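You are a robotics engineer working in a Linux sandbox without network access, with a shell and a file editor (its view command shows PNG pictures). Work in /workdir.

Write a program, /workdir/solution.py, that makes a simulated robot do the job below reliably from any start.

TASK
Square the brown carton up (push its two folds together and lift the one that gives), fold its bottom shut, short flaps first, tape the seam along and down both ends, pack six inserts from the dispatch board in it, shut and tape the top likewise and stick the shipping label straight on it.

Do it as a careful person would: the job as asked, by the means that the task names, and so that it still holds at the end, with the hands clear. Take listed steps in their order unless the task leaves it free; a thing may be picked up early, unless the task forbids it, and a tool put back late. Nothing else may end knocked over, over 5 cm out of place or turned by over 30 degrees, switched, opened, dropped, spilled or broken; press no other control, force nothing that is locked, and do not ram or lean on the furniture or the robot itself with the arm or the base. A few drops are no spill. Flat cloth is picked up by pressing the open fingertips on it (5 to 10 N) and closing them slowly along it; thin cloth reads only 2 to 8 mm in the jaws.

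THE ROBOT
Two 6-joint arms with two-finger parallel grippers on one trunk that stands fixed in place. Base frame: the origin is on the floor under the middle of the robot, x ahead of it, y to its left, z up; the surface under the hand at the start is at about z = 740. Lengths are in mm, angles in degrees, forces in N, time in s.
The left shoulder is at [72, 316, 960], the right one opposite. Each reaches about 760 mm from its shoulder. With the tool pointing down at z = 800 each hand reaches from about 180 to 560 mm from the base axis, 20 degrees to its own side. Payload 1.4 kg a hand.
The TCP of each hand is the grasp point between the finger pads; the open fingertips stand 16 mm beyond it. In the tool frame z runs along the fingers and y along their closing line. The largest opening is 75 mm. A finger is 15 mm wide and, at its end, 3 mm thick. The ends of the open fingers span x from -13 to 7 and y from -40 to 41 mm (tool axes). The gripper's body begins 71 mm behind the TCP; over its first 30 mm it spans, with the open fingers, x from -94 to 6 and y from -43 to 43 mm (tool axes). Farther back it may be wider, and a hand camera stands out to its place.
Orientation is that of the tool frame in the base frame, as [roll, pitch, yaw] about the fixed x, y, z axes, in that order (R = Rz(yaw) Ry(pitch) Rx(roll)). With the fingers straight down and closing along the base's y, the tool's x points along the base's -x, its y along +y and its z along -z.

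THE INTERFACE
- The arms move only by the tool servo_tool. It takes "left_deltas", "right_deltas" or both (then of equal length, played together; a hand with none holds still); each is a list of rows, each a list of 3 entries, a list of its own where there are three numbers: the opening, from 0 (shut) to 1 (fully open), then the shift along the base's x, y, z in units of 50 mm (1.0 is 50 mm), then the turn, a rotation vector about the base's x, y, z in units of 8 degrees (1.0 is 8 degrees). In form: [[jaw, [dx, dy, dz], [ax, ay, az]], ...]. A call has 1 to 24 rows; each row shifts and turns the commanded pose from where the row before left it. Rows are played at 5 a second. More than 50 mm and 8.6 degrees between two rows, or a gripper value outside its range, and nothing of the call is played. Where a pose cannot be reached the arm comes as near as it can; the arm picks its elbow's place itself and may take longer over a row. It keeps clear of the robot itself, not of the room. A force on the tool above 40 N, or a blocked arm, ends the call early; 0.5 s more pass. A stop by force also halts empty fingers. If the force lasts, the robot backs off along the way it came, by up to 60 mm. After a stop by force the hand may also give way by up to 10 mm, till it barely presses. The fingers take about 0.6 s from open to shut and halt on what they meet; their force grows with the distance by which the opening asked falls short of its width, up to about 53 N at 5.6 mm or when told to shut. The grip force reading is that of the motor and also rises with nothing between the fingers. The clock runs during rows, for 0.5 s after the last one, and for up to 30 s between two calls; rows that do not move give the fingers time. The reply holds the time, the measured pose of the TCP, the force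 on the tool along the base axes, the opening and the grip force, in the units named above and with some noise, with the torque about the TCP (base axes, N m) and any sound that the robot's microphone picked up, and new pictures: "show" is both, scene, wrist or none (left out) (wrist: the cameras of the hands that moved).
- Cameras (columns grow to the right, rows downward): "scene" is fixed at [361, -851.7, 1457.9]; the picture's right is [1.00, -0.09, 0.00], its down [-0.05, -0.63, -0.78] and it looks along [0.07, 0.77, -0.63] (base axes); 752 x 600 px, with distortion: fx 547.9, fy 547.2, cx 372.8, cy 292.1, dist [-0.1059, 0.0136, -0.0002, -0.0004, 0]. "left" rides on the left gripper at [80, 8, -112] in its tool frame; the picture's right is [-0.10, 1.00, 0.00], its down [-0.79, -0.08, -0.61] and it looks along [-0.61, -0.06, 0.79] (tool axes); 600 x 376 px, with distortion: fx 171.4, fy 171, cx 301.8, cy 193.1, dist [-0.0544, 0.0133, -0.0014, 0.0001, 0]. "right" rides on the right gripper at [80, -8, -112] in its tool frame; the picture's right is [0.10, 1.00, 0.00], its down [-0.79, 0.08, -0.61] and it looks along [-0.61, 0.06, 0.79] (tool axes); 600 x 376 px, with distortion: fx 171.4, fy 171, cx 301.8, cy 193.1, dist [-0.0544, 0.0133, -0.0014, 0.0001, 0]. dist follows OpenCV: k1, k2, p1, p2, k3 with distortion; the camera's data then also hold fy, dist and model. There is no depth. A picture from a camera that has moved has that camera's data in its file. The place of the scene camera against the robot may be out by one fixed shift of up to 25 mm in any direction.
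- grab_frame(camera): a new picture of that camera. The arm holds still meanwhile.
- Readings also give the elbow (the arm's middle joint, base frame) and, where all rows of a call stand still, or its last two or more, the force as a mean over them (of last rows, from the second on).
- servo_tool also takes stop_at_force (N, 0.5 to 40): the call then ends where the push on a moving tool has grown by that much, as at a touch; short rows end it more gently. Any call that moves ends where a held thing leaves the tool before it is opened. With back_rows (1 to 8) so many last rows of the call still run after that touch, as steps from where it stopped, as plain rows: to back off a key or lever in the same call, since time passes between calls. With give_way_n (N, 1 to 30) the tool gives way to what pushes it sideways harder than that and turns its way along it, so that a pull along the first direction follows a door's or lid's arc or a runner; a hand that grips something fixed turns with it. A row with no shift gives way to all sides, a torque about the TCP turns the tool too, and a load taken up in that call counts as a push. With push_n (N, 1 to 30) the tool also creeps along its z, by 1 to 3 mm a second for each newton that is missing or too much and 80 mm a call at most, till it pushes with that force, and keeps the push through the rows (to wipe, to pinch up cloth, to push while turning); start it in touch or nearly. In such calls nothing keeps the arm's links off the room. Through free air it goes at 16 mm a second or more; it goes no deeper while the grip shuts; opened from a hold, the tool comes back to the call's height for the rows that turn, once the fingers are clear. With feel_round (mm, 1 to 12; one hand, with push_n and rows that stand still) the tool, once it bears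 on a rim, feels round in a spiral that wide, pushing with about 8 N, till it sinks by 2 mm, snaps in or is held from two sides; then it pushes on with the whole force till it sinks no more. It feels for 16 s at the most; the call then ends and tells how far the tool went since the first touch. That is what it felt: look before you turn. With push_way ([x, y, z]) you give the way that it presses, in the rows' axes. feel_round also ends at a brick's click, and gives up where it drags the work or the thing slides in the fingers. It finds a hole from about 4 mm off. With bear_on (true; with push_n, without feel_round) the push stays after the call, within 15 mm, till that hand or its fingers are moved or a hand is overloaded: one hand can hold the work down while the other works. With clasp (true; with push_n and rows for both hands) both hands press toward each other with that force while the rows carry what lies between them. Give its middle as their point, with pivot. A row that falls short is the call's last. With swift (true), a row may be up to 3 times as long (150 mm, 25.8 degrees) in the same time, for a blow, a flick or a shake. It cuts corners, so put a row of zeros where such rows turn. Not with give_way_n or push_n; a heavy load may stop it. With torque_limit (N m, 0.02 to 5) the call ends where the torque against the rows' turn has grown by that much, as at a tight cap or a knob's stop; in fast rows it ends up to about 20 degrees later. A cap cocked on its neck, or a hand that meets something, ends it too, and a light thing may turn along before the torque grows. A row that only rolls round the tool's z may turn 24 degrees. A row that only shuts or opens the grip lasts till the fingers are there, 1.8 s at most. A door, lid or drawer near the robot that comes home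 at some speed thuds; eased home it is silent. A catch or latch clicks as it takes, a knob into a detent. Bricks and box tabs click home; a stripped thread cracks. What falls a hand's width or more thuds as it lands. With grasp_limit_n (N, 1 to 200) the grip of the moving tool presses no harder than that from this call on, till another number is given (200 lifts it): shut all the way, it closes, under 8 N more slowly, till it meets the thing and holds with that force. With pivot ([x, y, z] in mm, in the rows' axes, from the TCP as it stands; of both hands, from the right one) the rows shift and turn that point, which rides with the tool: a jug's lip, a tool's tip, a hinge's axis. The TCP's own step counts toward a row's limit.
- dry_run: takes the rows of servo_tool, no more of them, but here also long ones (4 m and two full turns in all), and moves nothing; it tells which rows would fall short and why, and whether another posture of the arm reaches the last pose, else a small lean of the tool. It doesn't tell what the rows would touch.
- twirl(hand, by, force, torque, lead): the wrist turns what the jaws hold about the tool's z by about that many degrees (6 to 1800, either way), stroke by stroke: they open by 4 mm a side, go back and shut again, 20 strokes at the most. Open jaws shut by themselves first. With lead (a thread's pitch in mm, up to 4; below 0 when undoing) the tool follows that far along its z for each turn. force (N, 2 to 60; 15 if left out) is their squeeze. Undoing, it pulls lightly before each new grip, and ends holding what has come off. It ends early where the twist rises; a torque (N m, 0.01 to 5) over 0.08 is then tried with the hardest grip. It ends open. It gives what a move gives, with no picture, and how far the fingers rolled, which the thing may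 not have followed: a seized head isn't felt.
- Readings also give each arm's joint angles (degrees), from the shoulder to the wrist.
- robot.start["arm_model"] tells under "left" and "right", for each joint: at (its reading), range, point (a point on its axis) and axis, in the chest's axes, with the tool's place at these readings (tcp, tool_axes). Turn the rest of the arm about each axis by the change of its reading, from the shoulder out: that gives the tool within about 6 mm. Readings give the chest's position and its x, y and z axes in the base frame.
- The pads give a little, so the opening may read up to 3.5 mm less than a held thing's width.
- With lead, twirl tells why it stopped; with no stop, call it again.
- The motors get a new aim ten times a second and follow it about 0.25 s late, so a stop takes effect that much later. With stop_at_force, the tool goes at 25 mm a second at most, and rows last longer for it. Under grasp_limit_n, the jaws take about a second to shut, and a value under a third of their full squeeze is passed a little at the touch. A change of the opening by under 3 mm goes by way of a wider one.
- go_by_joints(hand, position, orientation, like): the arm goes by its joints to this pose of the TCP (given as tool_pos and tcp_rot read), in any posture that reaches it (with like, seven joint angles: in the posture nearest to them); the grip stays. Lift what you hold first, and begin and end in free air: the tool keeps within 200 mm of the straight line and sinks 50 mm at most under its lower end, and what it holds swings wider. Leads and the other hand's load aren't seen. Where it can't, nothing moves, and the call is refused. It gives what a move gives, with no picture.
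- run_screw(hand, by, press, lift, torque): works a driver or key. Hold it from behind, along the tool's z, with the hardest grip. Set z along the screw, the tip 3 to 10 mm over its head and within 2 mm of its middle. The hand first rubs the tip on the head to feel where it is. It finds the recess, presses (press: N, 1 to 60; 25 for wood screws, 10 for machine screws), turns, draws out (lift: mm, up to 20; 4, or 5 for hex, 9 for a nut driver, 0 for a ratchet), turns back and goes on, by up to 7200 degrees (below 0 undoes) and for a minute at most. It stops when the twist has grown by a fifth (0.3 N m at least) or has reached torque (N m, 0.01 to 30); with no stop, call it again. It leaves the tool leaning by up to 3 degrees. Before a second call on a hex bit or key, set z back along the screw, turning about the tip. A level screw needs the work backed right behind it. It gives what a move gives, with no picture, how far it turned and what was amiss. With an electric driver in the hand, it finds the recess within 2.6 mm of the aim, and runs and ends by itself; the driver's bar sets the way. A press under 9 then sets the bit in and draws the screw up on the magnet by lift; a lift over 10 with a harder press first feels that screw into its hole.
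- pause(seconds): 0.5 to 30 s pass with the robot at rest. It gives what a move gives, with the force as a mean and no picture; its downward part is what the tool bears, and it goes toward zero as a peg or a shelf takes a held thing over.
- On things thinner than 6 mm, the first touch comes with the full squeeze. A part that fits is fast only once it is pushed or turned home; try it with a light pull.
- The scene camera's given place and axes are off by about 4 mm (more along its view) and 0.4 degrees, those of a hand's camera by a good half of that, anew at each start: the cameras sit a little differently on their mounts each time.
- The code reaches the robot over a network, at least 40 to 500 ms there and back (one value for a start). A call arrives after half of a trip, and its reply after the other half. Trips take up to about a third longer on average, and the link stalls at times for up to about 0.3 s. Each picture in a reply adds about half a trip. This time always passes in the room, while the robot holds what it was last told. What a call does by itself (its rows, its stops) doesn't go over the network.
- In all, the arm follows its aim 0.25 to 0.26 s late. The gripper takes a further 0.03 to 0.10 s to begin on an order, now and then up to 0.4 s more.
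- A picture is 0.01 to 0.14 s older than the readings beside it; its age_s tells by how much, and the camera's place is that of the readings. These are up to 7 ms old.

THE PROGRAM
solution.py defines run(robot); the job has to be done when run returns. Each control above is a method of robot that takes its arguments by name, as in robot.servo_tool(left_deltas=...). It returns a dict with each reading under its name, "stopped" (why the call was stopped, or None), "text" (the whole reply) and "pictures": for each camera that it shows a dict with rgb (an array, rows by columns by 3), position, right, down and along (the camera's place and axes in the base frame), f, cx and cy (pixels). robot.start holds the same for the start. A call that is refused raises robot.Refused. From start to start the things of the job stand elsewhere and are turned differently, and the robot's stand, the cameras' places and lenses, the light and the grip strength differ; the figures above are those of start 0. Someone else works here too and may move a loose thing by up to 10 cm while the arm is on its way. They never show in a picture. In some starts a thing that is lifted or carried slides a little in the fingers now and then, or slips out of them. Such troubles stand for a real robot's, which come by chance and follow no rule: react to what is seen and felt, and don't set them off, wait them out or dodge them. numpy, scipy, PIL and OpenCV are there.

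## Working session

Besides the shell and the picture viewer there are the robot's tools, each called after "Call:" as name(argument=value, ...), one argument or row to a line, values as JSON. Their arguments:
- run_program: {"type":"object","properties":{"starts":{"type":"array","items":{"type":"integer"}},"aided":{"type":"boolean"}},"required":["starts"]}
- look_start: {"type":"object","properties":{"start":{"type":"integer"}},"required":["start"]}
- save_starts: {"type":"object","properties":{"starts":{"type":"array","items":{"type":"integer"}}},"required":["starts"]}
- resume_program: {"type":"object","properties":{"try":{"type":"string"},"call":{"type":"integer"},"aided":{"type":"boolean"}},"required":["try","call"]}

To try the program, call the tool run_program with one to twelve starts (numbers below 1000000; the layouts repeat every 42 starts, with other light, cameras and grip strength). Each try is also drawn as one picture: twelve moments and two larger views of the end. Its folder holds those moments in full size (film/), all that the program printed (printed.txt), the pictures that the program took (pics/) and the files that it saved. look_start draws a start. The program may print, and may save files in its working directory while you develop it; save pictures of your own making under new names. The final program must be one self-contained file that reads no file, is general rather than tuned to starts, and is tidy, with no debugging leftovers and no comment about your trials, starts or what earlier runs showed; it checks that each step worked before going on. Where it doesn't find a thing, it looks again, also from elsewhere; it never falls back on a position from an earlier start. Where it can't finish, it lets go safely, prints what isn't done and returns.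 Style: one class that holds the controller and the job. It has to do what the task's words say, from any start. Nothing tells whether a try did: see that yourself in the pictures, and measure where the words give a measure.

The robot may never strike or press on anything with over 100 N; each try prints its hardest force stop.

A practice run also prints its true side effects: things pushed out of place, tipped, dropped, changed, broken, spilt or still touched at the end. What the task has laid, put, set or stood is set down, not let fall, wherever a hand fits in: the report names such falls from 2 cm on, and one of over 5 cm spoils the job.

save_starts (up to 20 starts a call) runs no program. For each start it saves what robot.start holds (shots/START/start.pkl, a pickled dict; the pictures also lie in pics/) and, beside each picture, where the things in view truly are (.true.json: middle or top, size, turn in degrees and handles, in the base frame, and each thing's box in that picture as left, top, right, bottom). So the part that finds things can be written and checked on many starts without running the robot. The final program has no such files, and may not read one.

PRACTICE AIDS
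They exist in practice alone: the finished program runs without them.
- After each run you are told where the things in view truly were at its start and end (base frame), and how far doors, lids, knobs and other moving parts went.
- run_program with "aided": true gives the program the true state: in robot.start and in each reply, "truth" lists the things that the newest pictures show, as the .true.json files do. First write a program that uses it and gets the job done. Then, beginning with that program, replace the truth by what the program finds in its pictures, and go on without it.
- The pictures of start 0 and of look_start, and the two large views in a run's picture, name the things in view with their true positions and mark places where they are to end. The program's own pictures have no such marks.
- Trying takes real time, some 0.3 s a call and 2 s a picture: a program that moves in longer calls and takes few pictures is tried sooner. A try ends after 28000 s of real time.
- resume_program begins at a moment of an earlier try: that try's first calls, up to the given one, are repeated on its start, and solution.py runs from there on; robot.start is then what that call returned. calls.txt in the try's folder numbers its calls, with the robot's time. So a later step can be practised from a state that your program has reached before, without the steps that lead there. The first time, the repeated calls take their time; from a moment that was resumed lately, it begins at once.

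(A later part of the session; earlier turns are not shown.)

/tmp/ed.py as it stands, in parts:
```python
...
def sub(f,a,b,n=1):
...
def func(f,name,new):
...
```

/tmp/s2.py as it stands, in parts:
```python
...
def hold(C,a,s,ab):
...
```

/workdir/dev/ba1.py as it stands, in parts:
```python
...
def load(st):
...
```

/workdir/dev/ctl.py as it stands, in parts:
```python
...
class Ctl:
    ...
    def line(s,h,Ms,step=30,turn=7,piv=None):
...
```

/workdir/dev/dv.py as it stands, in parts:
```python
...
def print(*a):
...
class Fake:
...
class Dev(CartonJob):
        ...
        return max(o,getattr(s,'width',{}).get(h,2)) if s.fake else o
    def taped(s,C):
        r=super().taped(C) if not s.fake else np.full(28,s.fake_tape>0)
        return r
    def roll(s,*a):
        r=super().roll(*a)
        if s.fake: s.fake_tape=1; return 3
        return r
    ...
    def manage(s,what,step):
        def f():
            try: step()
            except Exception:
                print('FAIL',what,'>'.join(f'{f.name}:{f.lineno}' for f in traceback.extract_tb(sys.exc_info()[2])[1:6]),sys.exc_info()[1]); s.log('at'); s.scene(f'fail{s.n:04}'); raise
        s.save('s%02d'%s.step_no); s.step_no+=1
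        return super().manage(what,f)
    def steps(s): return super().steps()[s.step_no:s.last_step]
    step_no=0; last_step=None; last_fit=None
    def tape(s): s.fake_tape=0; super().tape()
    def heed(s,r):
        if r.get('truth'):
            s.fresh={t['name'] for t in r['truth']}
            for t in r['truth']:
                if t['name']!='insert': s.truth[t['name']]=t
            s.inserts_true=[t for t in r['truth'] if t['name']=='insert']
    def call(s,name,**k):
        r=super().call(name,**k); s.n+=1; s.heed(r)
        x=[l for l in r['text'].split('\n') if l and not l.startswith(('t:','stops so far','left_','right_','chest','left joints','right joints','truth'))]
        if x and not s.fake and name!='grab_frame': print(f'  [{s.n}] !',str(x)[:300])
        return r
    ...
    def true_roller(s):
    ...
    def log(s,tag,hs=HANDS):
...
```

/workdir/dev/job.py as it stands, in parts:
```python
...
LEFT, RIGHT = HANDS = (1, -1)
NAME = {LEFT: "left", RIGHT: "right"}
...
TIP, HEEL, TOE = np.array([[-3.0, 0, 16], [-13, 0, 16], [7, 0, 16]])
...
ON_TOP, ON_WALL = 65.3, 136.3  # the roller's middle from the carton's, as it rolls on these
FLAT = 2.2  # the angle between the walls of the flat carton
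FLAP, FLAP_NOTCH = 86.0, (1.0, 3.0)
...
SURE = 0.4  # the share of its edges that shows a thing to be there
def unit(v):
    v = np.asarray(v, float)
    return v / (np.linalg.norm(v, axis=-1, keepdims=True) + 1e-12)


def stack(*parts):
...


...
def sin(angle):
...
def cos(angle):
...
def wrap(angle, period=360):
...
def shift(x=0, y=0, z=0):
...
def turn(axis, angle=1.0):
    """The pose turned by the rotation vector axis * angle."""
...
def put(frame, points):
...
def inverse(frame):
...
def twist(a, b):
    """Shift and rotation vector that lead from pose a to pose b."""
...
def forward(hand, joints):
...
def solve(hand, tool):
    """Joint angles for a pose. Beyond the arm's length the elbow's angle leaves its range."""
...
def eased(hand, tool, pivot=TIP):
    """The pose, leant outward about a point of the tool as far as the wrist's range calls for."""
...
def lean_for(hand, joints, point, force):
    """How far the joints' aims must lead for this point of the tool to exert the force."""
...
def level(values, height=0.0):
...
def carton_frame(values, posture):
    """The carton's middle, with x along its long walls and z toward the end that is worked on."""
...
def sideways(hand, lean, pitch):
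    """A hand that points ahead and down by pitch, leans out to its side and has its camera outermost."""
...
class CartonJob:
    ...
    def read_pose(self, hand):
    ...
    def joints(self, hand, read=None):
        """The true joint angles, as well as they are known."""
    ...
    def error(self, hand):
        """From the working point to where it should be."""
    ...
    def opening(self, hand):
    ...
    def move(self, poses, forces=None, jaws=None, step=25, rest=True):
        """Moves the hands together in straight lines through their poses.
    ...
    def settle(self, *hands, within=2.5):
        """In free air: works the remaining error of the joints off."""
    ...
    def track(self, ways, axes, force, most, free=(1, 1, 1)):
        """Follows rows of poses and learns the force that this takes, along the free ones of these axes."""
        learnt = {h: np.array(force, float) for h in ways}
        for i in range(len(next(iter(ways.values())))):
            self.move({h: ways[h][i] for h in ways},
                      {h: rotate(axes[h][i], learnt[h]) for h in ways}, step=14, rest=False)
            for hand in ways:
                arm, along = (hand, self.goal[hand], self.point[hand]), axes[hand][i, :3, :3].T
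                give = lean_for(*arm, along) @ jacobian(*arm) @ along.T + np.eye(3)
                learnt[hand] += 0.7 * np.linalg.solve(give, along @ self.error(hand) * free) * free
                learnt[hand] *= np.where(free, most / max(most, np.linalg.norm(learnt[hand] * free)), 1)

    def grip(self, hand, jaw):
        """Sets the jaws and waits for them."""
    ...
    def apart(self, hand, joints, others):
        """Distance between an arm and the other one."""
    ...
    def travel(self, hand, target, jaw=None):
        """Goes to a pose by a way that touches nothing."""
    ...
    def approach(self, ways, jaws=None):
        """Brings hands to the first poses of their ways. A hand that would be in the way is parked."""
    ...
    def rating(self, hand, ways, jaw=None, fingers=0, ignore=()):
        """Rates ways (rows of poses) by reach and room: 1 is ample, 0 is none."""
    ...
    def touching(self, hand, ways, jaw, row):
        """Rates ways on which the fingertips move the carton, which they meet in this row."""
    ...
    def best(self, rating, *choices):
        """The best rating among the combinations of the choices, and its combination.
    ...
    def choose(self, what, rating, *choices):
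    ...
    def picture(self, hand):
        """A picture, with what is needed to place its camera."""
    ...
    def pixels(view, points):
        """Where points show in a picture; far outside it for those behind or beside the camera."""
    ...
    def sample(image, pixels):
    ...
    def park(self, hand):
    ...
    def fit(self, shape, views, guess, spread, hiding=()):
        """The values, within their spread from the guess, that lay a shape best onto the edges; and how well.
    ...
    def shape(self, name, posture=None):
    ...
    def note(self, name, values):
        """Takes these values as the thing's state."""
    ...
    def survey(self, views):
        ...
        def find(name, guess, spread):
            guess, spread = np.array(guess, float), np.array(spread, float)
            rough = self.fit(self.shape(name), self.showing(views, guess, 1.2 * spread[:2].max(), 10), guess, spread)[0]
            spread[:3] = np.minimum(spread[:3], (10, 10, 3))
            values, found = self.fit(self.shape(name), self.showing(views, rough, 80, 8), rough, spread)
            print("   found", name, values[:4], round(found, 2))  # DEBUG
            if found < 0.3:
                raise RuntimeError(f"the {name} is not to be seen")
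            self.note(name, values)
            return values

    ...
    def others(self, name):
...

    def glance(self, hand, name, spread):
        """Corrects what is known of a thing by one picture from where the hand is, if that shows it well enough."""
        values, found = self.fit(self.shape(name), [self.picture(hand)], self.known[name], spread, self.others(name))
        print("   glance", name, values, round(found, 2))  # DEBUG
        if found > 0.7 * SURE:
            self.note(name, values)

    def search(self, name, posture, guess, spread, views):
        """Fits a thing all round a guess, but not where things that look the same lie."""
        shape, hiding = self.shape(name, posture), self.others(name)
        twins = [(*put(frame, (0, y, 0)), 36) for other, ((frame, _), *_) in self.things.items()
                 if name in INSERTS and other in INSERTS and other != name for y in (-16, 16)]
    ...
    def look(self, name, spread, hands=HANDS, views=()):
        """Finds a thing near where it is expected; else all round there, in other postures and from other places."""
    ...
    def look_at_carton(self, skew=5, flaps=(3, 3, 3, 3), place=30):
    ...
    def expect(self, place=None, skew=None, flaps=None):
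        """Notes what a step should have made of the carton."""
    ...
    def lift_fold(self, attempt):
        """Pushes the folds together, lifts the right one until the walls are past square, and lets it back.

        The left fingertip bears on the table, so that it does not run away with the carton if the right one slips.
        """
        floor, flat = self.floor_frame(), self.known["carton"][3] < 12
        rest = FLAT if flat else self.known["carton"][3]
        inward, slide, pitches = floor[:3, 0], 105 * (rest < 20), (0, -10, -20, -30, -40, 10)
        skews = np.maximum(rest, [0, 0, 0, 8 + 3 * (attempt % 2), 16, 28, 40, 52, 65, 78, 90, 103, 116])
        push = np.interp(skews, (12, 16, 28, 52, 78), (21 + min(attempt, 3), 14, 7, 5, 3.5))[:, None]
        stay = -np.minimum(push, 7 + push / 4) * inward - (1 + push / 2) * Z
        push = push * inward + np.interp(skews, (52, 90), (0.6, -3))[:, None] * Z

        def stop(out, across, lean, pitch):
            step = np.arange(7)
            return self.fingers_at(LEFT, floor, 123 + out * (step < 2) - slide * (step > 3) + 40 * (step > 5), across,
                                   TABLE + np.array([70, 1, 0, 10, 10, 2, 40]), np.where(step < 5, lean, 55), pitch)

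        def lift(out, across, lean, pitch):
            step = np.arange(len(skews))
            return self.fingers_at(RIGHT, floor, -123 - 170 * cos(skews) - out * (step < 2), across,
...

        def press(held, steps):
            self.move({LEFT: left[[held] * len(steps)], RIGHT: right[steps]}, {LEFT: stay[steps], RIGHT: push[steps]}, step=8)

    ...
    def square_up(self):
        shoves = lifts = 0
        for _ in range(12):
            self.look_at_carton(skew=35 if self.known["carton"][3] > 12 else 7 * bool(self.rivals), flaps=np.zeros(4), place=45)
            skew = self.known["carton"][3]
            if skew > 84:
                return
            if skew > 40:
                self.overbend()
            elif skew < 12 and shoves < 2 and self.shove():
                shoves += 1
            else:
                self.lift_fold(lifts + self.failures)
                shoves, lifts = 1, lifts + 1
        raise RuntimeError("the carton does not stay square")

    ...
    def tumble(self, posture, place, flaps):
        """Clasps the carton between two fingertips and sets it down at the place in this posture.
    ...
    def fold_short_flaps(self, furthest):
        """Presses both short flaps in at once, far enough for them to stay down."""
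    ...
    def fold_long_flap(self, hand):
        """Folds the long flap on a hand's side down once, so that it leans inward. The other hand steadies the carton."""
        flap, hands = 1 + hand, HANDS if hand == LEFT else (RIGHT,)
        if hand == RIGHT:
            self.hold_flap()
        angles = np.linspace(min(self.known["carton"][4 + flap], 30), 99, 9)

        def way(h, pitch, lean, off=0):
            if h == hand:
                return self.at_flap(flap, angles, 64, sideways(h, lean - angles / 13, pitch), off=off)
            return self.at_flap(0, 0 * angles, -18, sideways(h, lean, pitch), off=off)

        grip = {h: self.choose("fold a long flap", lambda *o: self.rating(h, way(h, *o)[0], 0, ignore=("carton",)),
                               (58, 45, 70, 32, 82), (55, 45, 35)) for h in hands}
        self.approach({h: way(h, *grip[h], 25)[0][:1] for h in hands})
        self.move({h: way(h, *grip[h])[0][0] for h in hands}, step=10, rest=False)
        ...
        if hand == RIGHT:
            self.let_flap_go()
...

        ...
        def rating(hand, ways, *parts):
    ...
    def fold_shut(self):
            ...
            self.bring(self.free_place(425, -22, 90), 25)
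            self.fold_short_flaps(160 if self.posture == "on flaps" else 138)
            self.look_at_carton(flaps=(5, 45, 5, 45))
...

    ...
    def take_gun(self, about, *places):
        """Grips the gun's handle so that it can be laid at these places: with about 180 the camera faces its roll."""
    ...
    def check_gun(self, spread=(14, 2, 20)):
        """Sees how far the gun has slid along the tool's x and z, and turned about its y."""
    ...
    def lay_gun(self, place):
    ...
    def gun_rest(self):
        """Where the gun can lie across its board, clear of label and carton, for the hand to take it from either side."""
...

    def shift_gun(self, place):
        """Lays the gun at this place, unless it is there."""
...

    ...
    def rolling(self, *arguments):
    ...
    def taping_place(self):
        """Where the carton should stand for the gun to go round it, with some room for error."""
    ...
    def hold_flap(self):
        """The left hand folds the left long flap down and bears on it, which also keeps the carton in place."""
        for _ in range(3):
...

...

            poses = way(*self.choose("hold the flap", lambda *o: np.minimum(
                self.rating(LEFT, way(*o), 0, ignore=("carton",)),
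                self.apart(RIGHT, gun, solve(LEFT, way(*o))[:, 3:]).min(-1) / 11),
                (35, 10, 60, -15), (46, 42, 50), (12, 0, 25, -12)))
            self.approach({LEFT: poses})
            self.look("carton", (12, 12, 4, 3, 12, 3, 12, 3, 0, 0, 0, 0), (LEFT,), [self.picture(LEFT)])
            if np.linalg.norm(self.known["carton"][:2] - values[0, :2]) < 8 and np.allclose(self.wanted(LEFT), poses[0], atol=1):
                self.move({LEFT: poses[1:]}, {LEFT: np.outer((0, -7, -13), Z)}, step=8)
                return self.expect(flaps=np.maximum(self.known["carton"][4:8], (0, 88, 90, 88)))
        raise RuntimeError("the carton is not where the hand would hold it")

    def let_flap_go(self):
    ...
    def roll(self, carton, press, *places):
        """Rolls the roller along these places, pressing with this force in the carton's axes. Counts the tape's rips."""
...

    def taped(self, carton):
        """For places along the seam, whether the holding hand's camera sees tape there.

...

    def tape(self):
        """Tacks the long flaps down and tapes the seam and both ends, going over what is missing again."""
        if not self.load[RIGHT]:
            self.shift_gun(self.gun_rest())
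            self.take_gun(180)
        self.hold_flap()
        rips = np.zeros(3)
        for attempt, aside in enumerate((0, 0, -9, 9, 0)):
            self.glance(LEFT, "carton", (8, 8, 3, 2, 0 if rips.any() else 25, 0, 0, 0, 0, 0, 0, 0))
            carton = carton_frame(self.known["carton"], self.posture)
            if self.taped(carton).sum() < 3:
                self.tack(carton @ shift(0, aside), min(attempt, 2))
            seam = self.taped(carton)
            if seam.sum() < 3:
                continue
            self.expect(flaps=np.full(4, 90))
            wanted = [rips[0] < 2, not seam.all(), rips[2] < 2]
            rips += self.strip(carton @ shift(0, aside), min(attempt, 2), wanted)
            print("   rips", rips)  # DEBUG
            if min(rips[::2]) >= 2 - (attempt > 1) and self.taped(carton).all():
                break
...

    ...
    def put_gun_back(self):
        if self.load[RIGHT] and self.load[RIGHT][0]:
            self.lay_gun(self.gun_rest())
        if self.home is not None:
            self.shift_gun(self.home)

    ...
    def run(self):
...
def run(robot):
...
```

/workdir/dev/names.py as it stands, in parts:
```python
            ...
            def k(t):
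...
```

```bash
cd /workdir; cp -r dev/src dev/src_065; cat > /tmp/e1.py <<'E'
import sys; sys.path.insert(0,'/tmp')
from ed import *
sub('40_fit.py','            if found < 0.3:\n','            if found < (0.15 if name == "table edge" else 0.3):\n')
func('40_fit.py','glance','''
    def glance(self, hand, name, spread):
        """Finds a thing in one picture from where the hand is, and returns that picture."""
        view = self.picture(hand)
        values, found = self.fit(self.shape(name), [view], self.known[name], spread, self.others(name))
        print("   glance", name, values, round(found, 2))  # DEBUG
        if found < 0.55 * SURE:
            raise RuntimeError(f"the {name} has gone from its place")
        self.note(name, values)
        return view
''')
sub('20_arm.py','''            for hand in ways:
                arm, along''','''            if max(np.linalg.norm(self.error(hand)) for hand in ways) > 45:
                self.goal.update({hand: self.joints(hand) for hand in ways})
                raise RuntimeError("the hand cannot follow its way")
            for hand in ways:
                arm, along''')
func('55_fold.py','drag','''
    def drag(self, place, flaps=None):
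        """Pinches a standing long flap and slides the carton round by it. Leaves the flap leaning out, clear of the short ones."""
        places = level(np.linspace(self.known["carton"][:3], place, 7))
        path = places[np.r_[0, 0:7, 6, 6]] @ inverse(places[0])
        bent = shift(z=-FLAP / 2) @ turn(X, -12 * (np.arange(10) > 7)) @ shift(z=FLAP + np.r_[35, -20, 7 * [-17], 35])

        def way(flap, along, tilt, about):
            frames = np.array([frame for frame, _ in self.things["carton"][4:8]])
            return path @ frames[flap.astype(int)] @ bent @ shift(along) @ turn(Y, 180 + tilt) @ turn(Z, about)

        flaps = flaps or [flap for flap in (0, 2) if self.known["carton"][4 + flap] < self.known["carton"][6 - flap] + 20]
        found = {h: self.best(lambda *o: self.touching(h, way(*o), 0.7, 1),
                              flaps, (0, 35, -35, 70, -70), (0, 20, -20, 38, -38, 50, -50), (0, 180))
                 for h in HANDS if not self.load[h]}
        hand = max(found, key=lambda h: found[h][0])
        print("   choose drag", hand, found[hand][1], round(found[hand][0], 2))  # DEBUG
        poses = way(*found[hand][1])
        self.approach({hand: poses}, {hand: 0.7})
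        self.move({hand: poses[1]}, step=15)
        self.grip(hand, 0)
        if self.opening(hand) < 1:
            self.grip(hand, 0.7)
            return self.move({hand: poses[0]})
        if not np.allclose(places[0], places[-1]):
            self.track({hand: poses[np.r_[2:8, 7]]}, {hand: places}, 0 * Z, 5, free=(1, 1, 0))
        self.move({hand: poses[7:9]}, step=12)
        self.grip(hand, 0.7)
        self.move({hand: poses[9]})
        self.expect(place)
        if place[2] > 225:
            values = self.known["carton"]
            self.note("carton", np.r_[values[:4] - [0, 0, 180, 0], np.roll(values[4:].reshape(2, 4), 2, 1).ravel()])
''')
sub('55_fold.py','''        if hand == RIGHT:
            self.hold_flap()
        angles''','''        along = self.hold_flap() if hand == RIGHT else 0
        angles''')
sub('55_fold.py','sideways(h, lean - angles / 13, pitch), off=off)','sideways(h, lean - angles / 13, pitch), off=off, along=along)')
func('55_fold.py','bring','''
    def stands_at(self, place, within):
        miss = self.known["carton"][:3] - place
        return max(abs(miss[0]), abs(miss[1]) / 1.5, 3 * abs(wrap(miss[2], 180))) < within

    def bring(self, place, within):
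        """Moves the carton until it is seen at the place."""
        for attempt in range(5):
            if self.stands_at(place, within + 4 * max(attempt - 1, 0)):
                return
            values = self.known["carton"]
            goal = np.r_[place[:2], values[2] - wrap(values[2] - place[2] - 20, 180) - 20]
            if self.posture == "on end" or values[[4, 6]].min() > 30:
                self.tumble(self.posture, goal, values[4:])
                self.look_at_carton(flaps=np.where(values[4:8] < 85, 6, 0))
            else:
                self.drag(goal)
                self.look_at_carton(flaps=np.full(4, 10))
        raise RuntimeError("the carton does not come to its place")
''')
sub('55_fold.py','''            self.fold_short_flaps(160 if''','''            for flap in (0, 2):
                if self.known["carton"][4 + flap] > (-2 if attempt or self.failures else 4):
                    self.drag(self.known["carton"][:3], [flap])
                    self.look_at_carton(flaps=np.full(4, 10))
            self.fold_short_flaps(160 if''')
sub('60_tape.py','''        """The left hand folds the left long flap down and bears on it, which also keeps the carton in place."""''','''        """The left hand folds the left long flap down and bears on it, to keep the carton in place. Tells how far along."""''')
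sub('60_tape.py','''            poses = way(*self.choose("hold the flap", lambda *o: np.minimum(
                self.rating(LEFT, way(*o), 0, ignore=("carton",)),
                self.apart(RIGHT, gun, solve(LEFT, way(*o))[:, 3:]).min(-1) / 11),
                (35, 10, 60, -15), (46, 42, 50), (12, 0, 25, -12)))
''','''            hold = self.choose("hold the flap", lambda *o: np.minimum(
                self.rating(LEFT, way(*o), 0, ignore=("carton",)),
                self.apart(RIGHT, gun, solve(LEFT, way(*o))[:, 3:]).min(-1) / 11),
                (35, 10, 60, -15), (46, 42, 50), (12, 0, 25, -12))
            poses = way(*hold)
''')
sub('60_tape.py','''np.outer((0, -7, -13), Z)}, step=8)
                return self.expect(flaps=np.maximum(self.known["carton"][4:8], (0, 88, 90, 88)))''','''np.outer((0, -7, -16), Z)}, step=8)
                self.expect(flaps=np.maximum(self.known["carton"][4:8], (0, 88, 90, 88)))
                return hold[0]''')
func('60_tape.py','hover','''
    def lead(self, carton, *places):
        """Leads the roller through the air."""
        self.move({RIGHT: eased(RIGHT, self.rolling(carton, *np.array(places, float).T), self.point[RIGHT])}, step=15)

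    def hover(self, carton, *places):
        """Leads the roller through the air to where it will be set on."""
        self.lead(carton, *places)
        self.settle(RIGHT, within=3.5)
        self.check_gun()
''')
func('60_tape.py','tack','''
    def seam(self, aside=0):
        """Looks at the held carton, which may slide under the roller. Gives its frame, and where its seam is taped.

        The tape is redder than the card. Where glare pales it, it still hides the seam's dark line.
        """
        view = self.glance(LEFT, "carton", np.r_[30, 30, 8, 2, 25 * (self.known["carton"][4] < 85), np.zeros(7)])
        carton = carton_frame(self.known["carton"], self.posture)
        points = put(carton, stack(np.arange(-108, 109, 8)[:, None], np.r_[-12:13, 45:61], 53))
        colours = np.log(self.sample(view["rgb"], self.pixels(view, points)) + 8.0)
        redness, contrast = colours[..., 0] - colours[..., 1], np.ptp(colours[:, :25, 0], axis=1)
        red = (np.median(redness[:, :25], 1) > np.median(redness[:, 25:]) + 0.045) & (contrast < 1)
        print("   red", "".join("#" if r else "." for r in red), (10 * contrast).round().astype(int))  # DEBUG
        return carton @ shift(0, aside), red | (red.mean() > 0.5) & (contrast < 0.2)

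    def tack(self):
        """Folds the right long flap down with the roller and fixes both flaps with a short piece of tape."""
        for aside in ASIDES:
            carton, taped = self.seam(aside)
            if taped.sum() > 3:
                return self.expect(flaps=np.full(4, 90))
            angles = np.linspace(min(self.known["carton"][4], 70), 90, 4)
            across, up = 88 - 77 * sin(angles) + 14 * cos(angles) - aside * cos(angles), 51 + 77 * cos(angles) + 14 * sin(angles)
            self.travel(RIGHT, self.rolling(carton, -55, up[0] + 25, 66, across[0] + 10))
            self.hover(carton, (-50, up[0] + 8, 70, across[0]))
            self.move({RIGHT: self.rolling(carton, -50, up, 70, across)}, {RIGHT: np.outer((0, -1, -3, -5), Z)},
                      step=8, rest=False)
            if self.roll(carton, -10 * Z, np.linspace(-50, 30, 5), ON_TOP, 70, np.array([3, 0, 0, 0, 0])) > 2:
                self.expect(flaps=(84, 90, 90, 90))
            self.lead(carton, (40, ON_TOP + 25, 70), (-100, ON_TOP + 25, 75), (-160, ON_TOP + 10, 85))
        raise RuntimeError("the long flaps cannot be tacked down")
''')
func('60_tape.py','strip','''
    def strip(self, aside, rips):
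        """Lays what is missing of a strip up the far wall, along the seam and down the near wall.

        Adds to the rips heard at the two walls. Tells whether the seam is taped all along.
        """
        carton, taped = self.seam(aside)
        self.travel(RIGHT, eased(RIGHT, self.rolling(carton, -160, ON_TOP + 10, 85), self.point[RIGHT]))
        if rips[0] < 2:
            self.hover(carton, (-155, 10, 92), (-ON_WALL - 10, 10, 92))
            rips[0] += self.roll(carton, 6 * X, -ON_WALL, np.array([10, 10, 21, 32]), 92)
            self.lead(carton, (-ON_WALL - 10, 55, 90), (-135, ON_TOP + 12, 82))
            carton = self.seam(aside)[0]
        if not taped.all():
            along = np.r_[-109, np.linspace(-109, 110, 9)]
            self.hover(carton, (-130, ON_TOP + 12, 82), (along[0], ON_TOP + 8, 76))
            print("   top rips", self.roll(carton, -9 * Z, along, ON_TOP, 61 - along * 15 / 110))  # DEBUG
        self.lead(carton, (115, ON_TOP + 12, 45), (ON_WALL + 15, ON_TOP + 5, 42))
        if rips[1] < 2:
            carton = self.seam(aside)[0]
            self.hover(carton, (ON_WALL + 10, ON_TOP, 42), (ON_WALL + 10, 34, 40))
            rips[1] += self.roll(carton, -6 * X, ON_WALL, np.array([34, 34, 22, 10]), 40)
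            self.lead(carton, (ON_WALL + 15, 20, 42))
        self.lead(carton, (ON_WALL + 25, 90, 48))
        print("   rips", rips)  # DEBUG
        return self.seam()[1].all()
''')
s=open('/workdir/dev/src/60_tape.py').read()
s=s[:s.index('    def taped(self')]+'''    def tape(self):
        """Tacks the long flaps down and tapes the seam and both ends, going over what is missing again."""
        if self.failures:
            self.look("carton", np.r_[30, 30, 10, 3, 45, 3, 45, 3, np.zeros(4)], HANDS[:1 if self.load[RIGHT] else 2])
            if not self.stands_at(self.taping_place(), 30):
                self.rest_gun()
                self.bring(self.taping_place(), 22)
        if not self.load[RIGHT]:
            self.shift_gun(self.gun_rest())
            self.take_gun(180)
        self.hold_flap()
        self.tack()
        rips = np.zeros(2)
        for attempt, aside in enumerate(ASIDES):
            if self.strip(aside, rips) and rips.min() >= 2 - (attempt > 1):
                self.let_flap_go()
                self.park(LEFT)
                return self.rest_gun()
        raise RuntimeError("the tape does not stick all along the seam")
'''
s=s.replace('''            print("   top rips", self.roll(carton, -9 * Z, along, ON_TOP, 61 - along * 15 / 110))  # DEBUG
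''','''            self.roll(carton, -9 * Z, along, ON_TOP, 61 - along * 15 / 110)
''')
open('/workdir/dev/src/60_tape.py','w').write(s)
sub('00_head.py','FLAT = 2.2','ASIDES = (-5, -13, 3, -9, 10, -20)  # offsets of the roller from the seam, tried in turn until the tape takes\nFLAT = 2.2')
sub('58_pick.py','''    def shift_gun(self''','''    def rest_gun(self):
        if self.load[RIGHT] and self.load[RIGHT][0]:
            self.lay_gun(self.gun_rest())

    def shift_gun(self''')
sub('90_run.py','''        if self.load[RIGHT] and self.load[RIGHT][0]:
            self.lay_gun(self.gun_rest())
        if self.home''','''        self.rest_gun()
        if self.home''')
sub('50_square.py','''        push = np.interp(skews, (12, 16, 28, 52, 78), (21 + min(attempt, 3), 14, 7, 5, 3.5))[:, None]
        stay = -np.minimum(push, 7 + push / 4) * inward - (1 + push / 2) * Z
        push = push * inward + np.interp(skews, (52, 90), (0.6, -3))[:, None] * Z
''','')
sub('50_square.py','''
        def press(held, steps):''','''        joints = solve(RIGHT, right[3])
        lag = twist(right[3], forward(RIGHT, joints + lean_for(RIGHT, joints, TIP, inward)))
        most = min(21 + min(attempt, 3), 136 / np.linalg.norm(lag[0]), 28.5 / np.linalg.norm(lag[1])) - self.failures
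        push = np.interp(skews, (12, 16, 28, 52, 78), (most, 14, 7, 5, 3.5))[:, None]
        stay = -np.minimum(push, 7 + push / 4) * inward - (1 + push / 2) * Z
        push = push * inward + np.interp(skews, (52, 90), (0.6, -3))[:, None] * Z
        print("   most", round(most, 1))  # DEBUG

        def press(held, steps):''')
sub('50_square.py','self.lift_fold(lifts + self.failures)','self.lift_fold(lifts)')
d=open('/workdir/dev/dv.py').read()
d=d.replace('''    def taped(s,C):
        r=super().taped(C) if not s.fake else np.full(28,s.fake_tape>0)
        return r
''','''    def seam(s,*a):
        C,r=super().seam(*a)
        if not s.fake and s.truth:
            t=s.true_roller(); 
            if t: print('     ',t)
        return C,(r if not s.fake else np.full(28,s.fake_tape>1) | (np.arange(28)<10*s.fake_tape))
''').replace('if s.fake: s.fake_tape=1; return 3','if s.fake: s.fake_tape+=0.7; return 3')
d=d.replace("        return v\n    def check_label","        return v\n    def check_label")
d=d.replace('''        x=[l for l in r['text']''','''        if s.lags and name=='servo_tool': print(f'    [{s.n}] lag',*[(NAME[h][0],[round(np.linalg.norm(x)) for x in twist(s.read_pose(h),s.command[h])],(solve(h,s.command[h])-solve(h,s.read_pose(h))).round(),round(np.linalg.norm(r[NAME[h]+'_ft_force']))) for h in HANDS if NAME[h]+'_deltas' in k and h in s.lags])
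        elif r['stopped'] and not s.fake: print(f'    [{s.n}] lag',*[(NAME[h][0],[round(np.linalg.norm(x)) for x in twist(s.read_pose(h),s.command[h])],solve(h,s.read_pose(h)).round(),(solve(h,s.command[h])-solve(h,s.read_pose(h))).round(),len(k[NAME[h]+'_deltas'])) for h in HANDS if NAME[h]+'_deltas' in k])
        x=[l for l in r['text']''').replace('step_no=0; last_step','lags=(); step_no=0; last_step')
open('/workdir/dev/dv.py','w').write(d)
E
python3 /tmp/e1.py; bash dev/build; python3 dev/names.py dev/job.py | grep -v local; cat dev/all.py | head -30; cat > /tmp/t5.py <<'E'
import sys; sys.path.insert(0,'/workdir/dev')
from dv import *
c=Dev(Fake(int(sys.argv[1]))); c.run(); print(c.n, c.reading['t'])
E
time python3 /tmp/t5.py 3 | grep -E "Done|Trying|Not|FAIL|Error|^[0-9]|most|File"
```

```text
unused globals ['run']
undefined attrs set()
unused methods ['__init__', 'run'] unused attrs set()
"""runs solution.py's steps on the fake robot in all layouts; prints the worst ratings"""
import os; os.environ["OMP_NUM_THREADS"]=os.environ["OPENBLAS_NUM_THREADS"]="1"
import sys,io; sys.path.insert(0,'/workdir'); sys.path.insert(0,'/workdir/dev')
import dv; from dv import *
from multiprocessing import Pool
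steps=sys.argv[1]; thr=float(sys.argv[2]); ns=list(map(int,sys.argv[3:])) or range(42)
def one(n):
    dv._f=io.StringIO(); c=Dev(Fake(n)); c.tour(); c.survey(None); err=''
    try: exec(steps,globals(),{'c':c})
    except Exception as e: err=' !! '+str(e)+' @'+'>'.join(f'{f.name}:{f.lineno}' for f in traceback.extract_tb(e.__traceback__)[2:5])
    L=[re.sub(' +',' ',l.replace('choose','')) for l in dv._f.getvalue().split('\n') if l.startswith('   choose') and float(l.split()[-1])<thr or os.environ.get('SHOW','@') in l]
    return f'{n}: '+'; '.join(dict.fromkeys(L))+err if L or err else ''
seen={}
with Pool(2) as p:
    for r in p.imap(one,ns):
        k=r.split(":",1)[-1]; seen[k]=seen.get(k,0)+1
        if r and seen[k]<3: builtins.print(r,flush=True)
builtins.print({k[:40]:v for k,v in seen.items() if v>2})
Done: find the things on the bench
   most 21
Done: square the carton up
Done: stand it up
Done: fold its bottom shut
Done: tape the bottom
Done: turn it over
Done: pack the inserts
Done: fold its top shut
Done: tape the top
Done: put the tape gun back
Done: take the label
Done: stick it on
Done: confirm the label
599 768.2
real	0m23.363s
user	0m22.503s
sys	0m0.795s
```

```bash
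cd /workdir && ls dev dev/src && wc -l dev/src/*.py && cat solution.py && ls runs | tail -15
```

```text
dev:
__pycache__
all.py
ba1.py
ba2.py
ba3.py
ba4.py
ba5.py
body.py
build
conv.py
ctl.py
dv.py
f
fake
fastik.py
geo.py
guard.py
guard_data.pk
id1.py
id2.py
job.py
kin.py
lay.py
lay2.py
layouts.pk
lg
mklay.py
mont.py
names.py
seelook.py
sm
solution_060.py
src
src_060
src_065
survey0.pk
survey1.pk
survey2.pk
survey3.pk
survey4.pk
survey5.pk
survey6.pk
t_cal.py
t_cal2.py
t_cal3.py
t_fit.py
t_leaf.py
t_mos.py
t_sur.py
views.pk
vis.py
whole

dev/src:
00_head.py
10_geo.py
15_shapes.py
20_arm.py
30_cam.py
40_fit.py
50_square.py
55_fold.py
58_pick.py
60_tape.py
70_pack.py
80_label.py
90_run.py
99_end.py
    55 dev/src/00_head.py
   166 dev/src/10_geo.py
    88 dev/src/15_shapes.py
   325 dev/src/20_arm.py
   182 dev/src/30_cam.py
   183 dev/src/40_fit.py
   187 dev/src/50_square.py
   212 dev/src/55_fold.py
   111 dev/src/58_pick.py
   155 dev/src/60_tape.py
    90 dev/src/70_pack.py
    94 dev/src/80_label.py
    57 dev/src/90_run.py
     4 dev/src/99_end.py
  1909 total
import sys; sys.path.insert(0,'/workdir/dev')
from dv import *
@guarded
def run(c):
    c.load_('065_start96','s04'); c.recover()
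    c.shift_gun(c.gun_rest()); c.take_gun(180); c.hold_flap(); c.log('held')
    c.glance(LEFT, "carton", (8, 8, 3, 2, 25, 0, 0, 0, 0, 0, 0, 0))
    carton = carton_frame(c.known["carton"], c.posture)
    c.tack(carton,0); c.expect(flaps=np.full(4, 90))
    c.strip(carton,0,[True,False,False]) if False else None
    c.travel(RIGHT, eased(RIGHT, c.rolling(carton, -160, ON_TOP + 10, 85), c.point[RIGHT]))
    c.hover(carton, (-155, 10, 92), (-ON_WALL - 10, 10, 92))
    c.roll(carton, 6 * X, -ON_WALL, np.array([10, 10, 21, 32]), 92)
    c.hover(carton, (-ON_WALL - 10, 55, 90), (-130, ON_TOP + 12, 82), (-110, ON_TOP + 8, 76))
    c.save('pre')
    mv=c.move; C=carton[:3,:3]
    def move(*a,**k):
        mv(*a,**k); c.scene(f'w{c.n:04}')
        print('    L err',(c.error(LEFT)@C),'Lft',np.array(c.reading['left_ft_force'])@C,'Rft',np.array(c.reading['right_ft_force'])@C,'lagR',[round(np.linalg.norm(x)) for x in twist(c.read_pose(RIGHT),c.command[RIGHT])])
    c.move=move
    along = np.r_[-110, np.linspace(-110, 110, 9)]
    print(c.roll(carton, -9 * Z, along, ON_TOP, 61 - along * 15 / 110))
064_start94
064_start96
065_start101
065_start106
065_start122
065_start85
065_start86
065_start87
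065_start88
065_start89
065_start91
065_start92
065_start94
065_start96
066_start96
```

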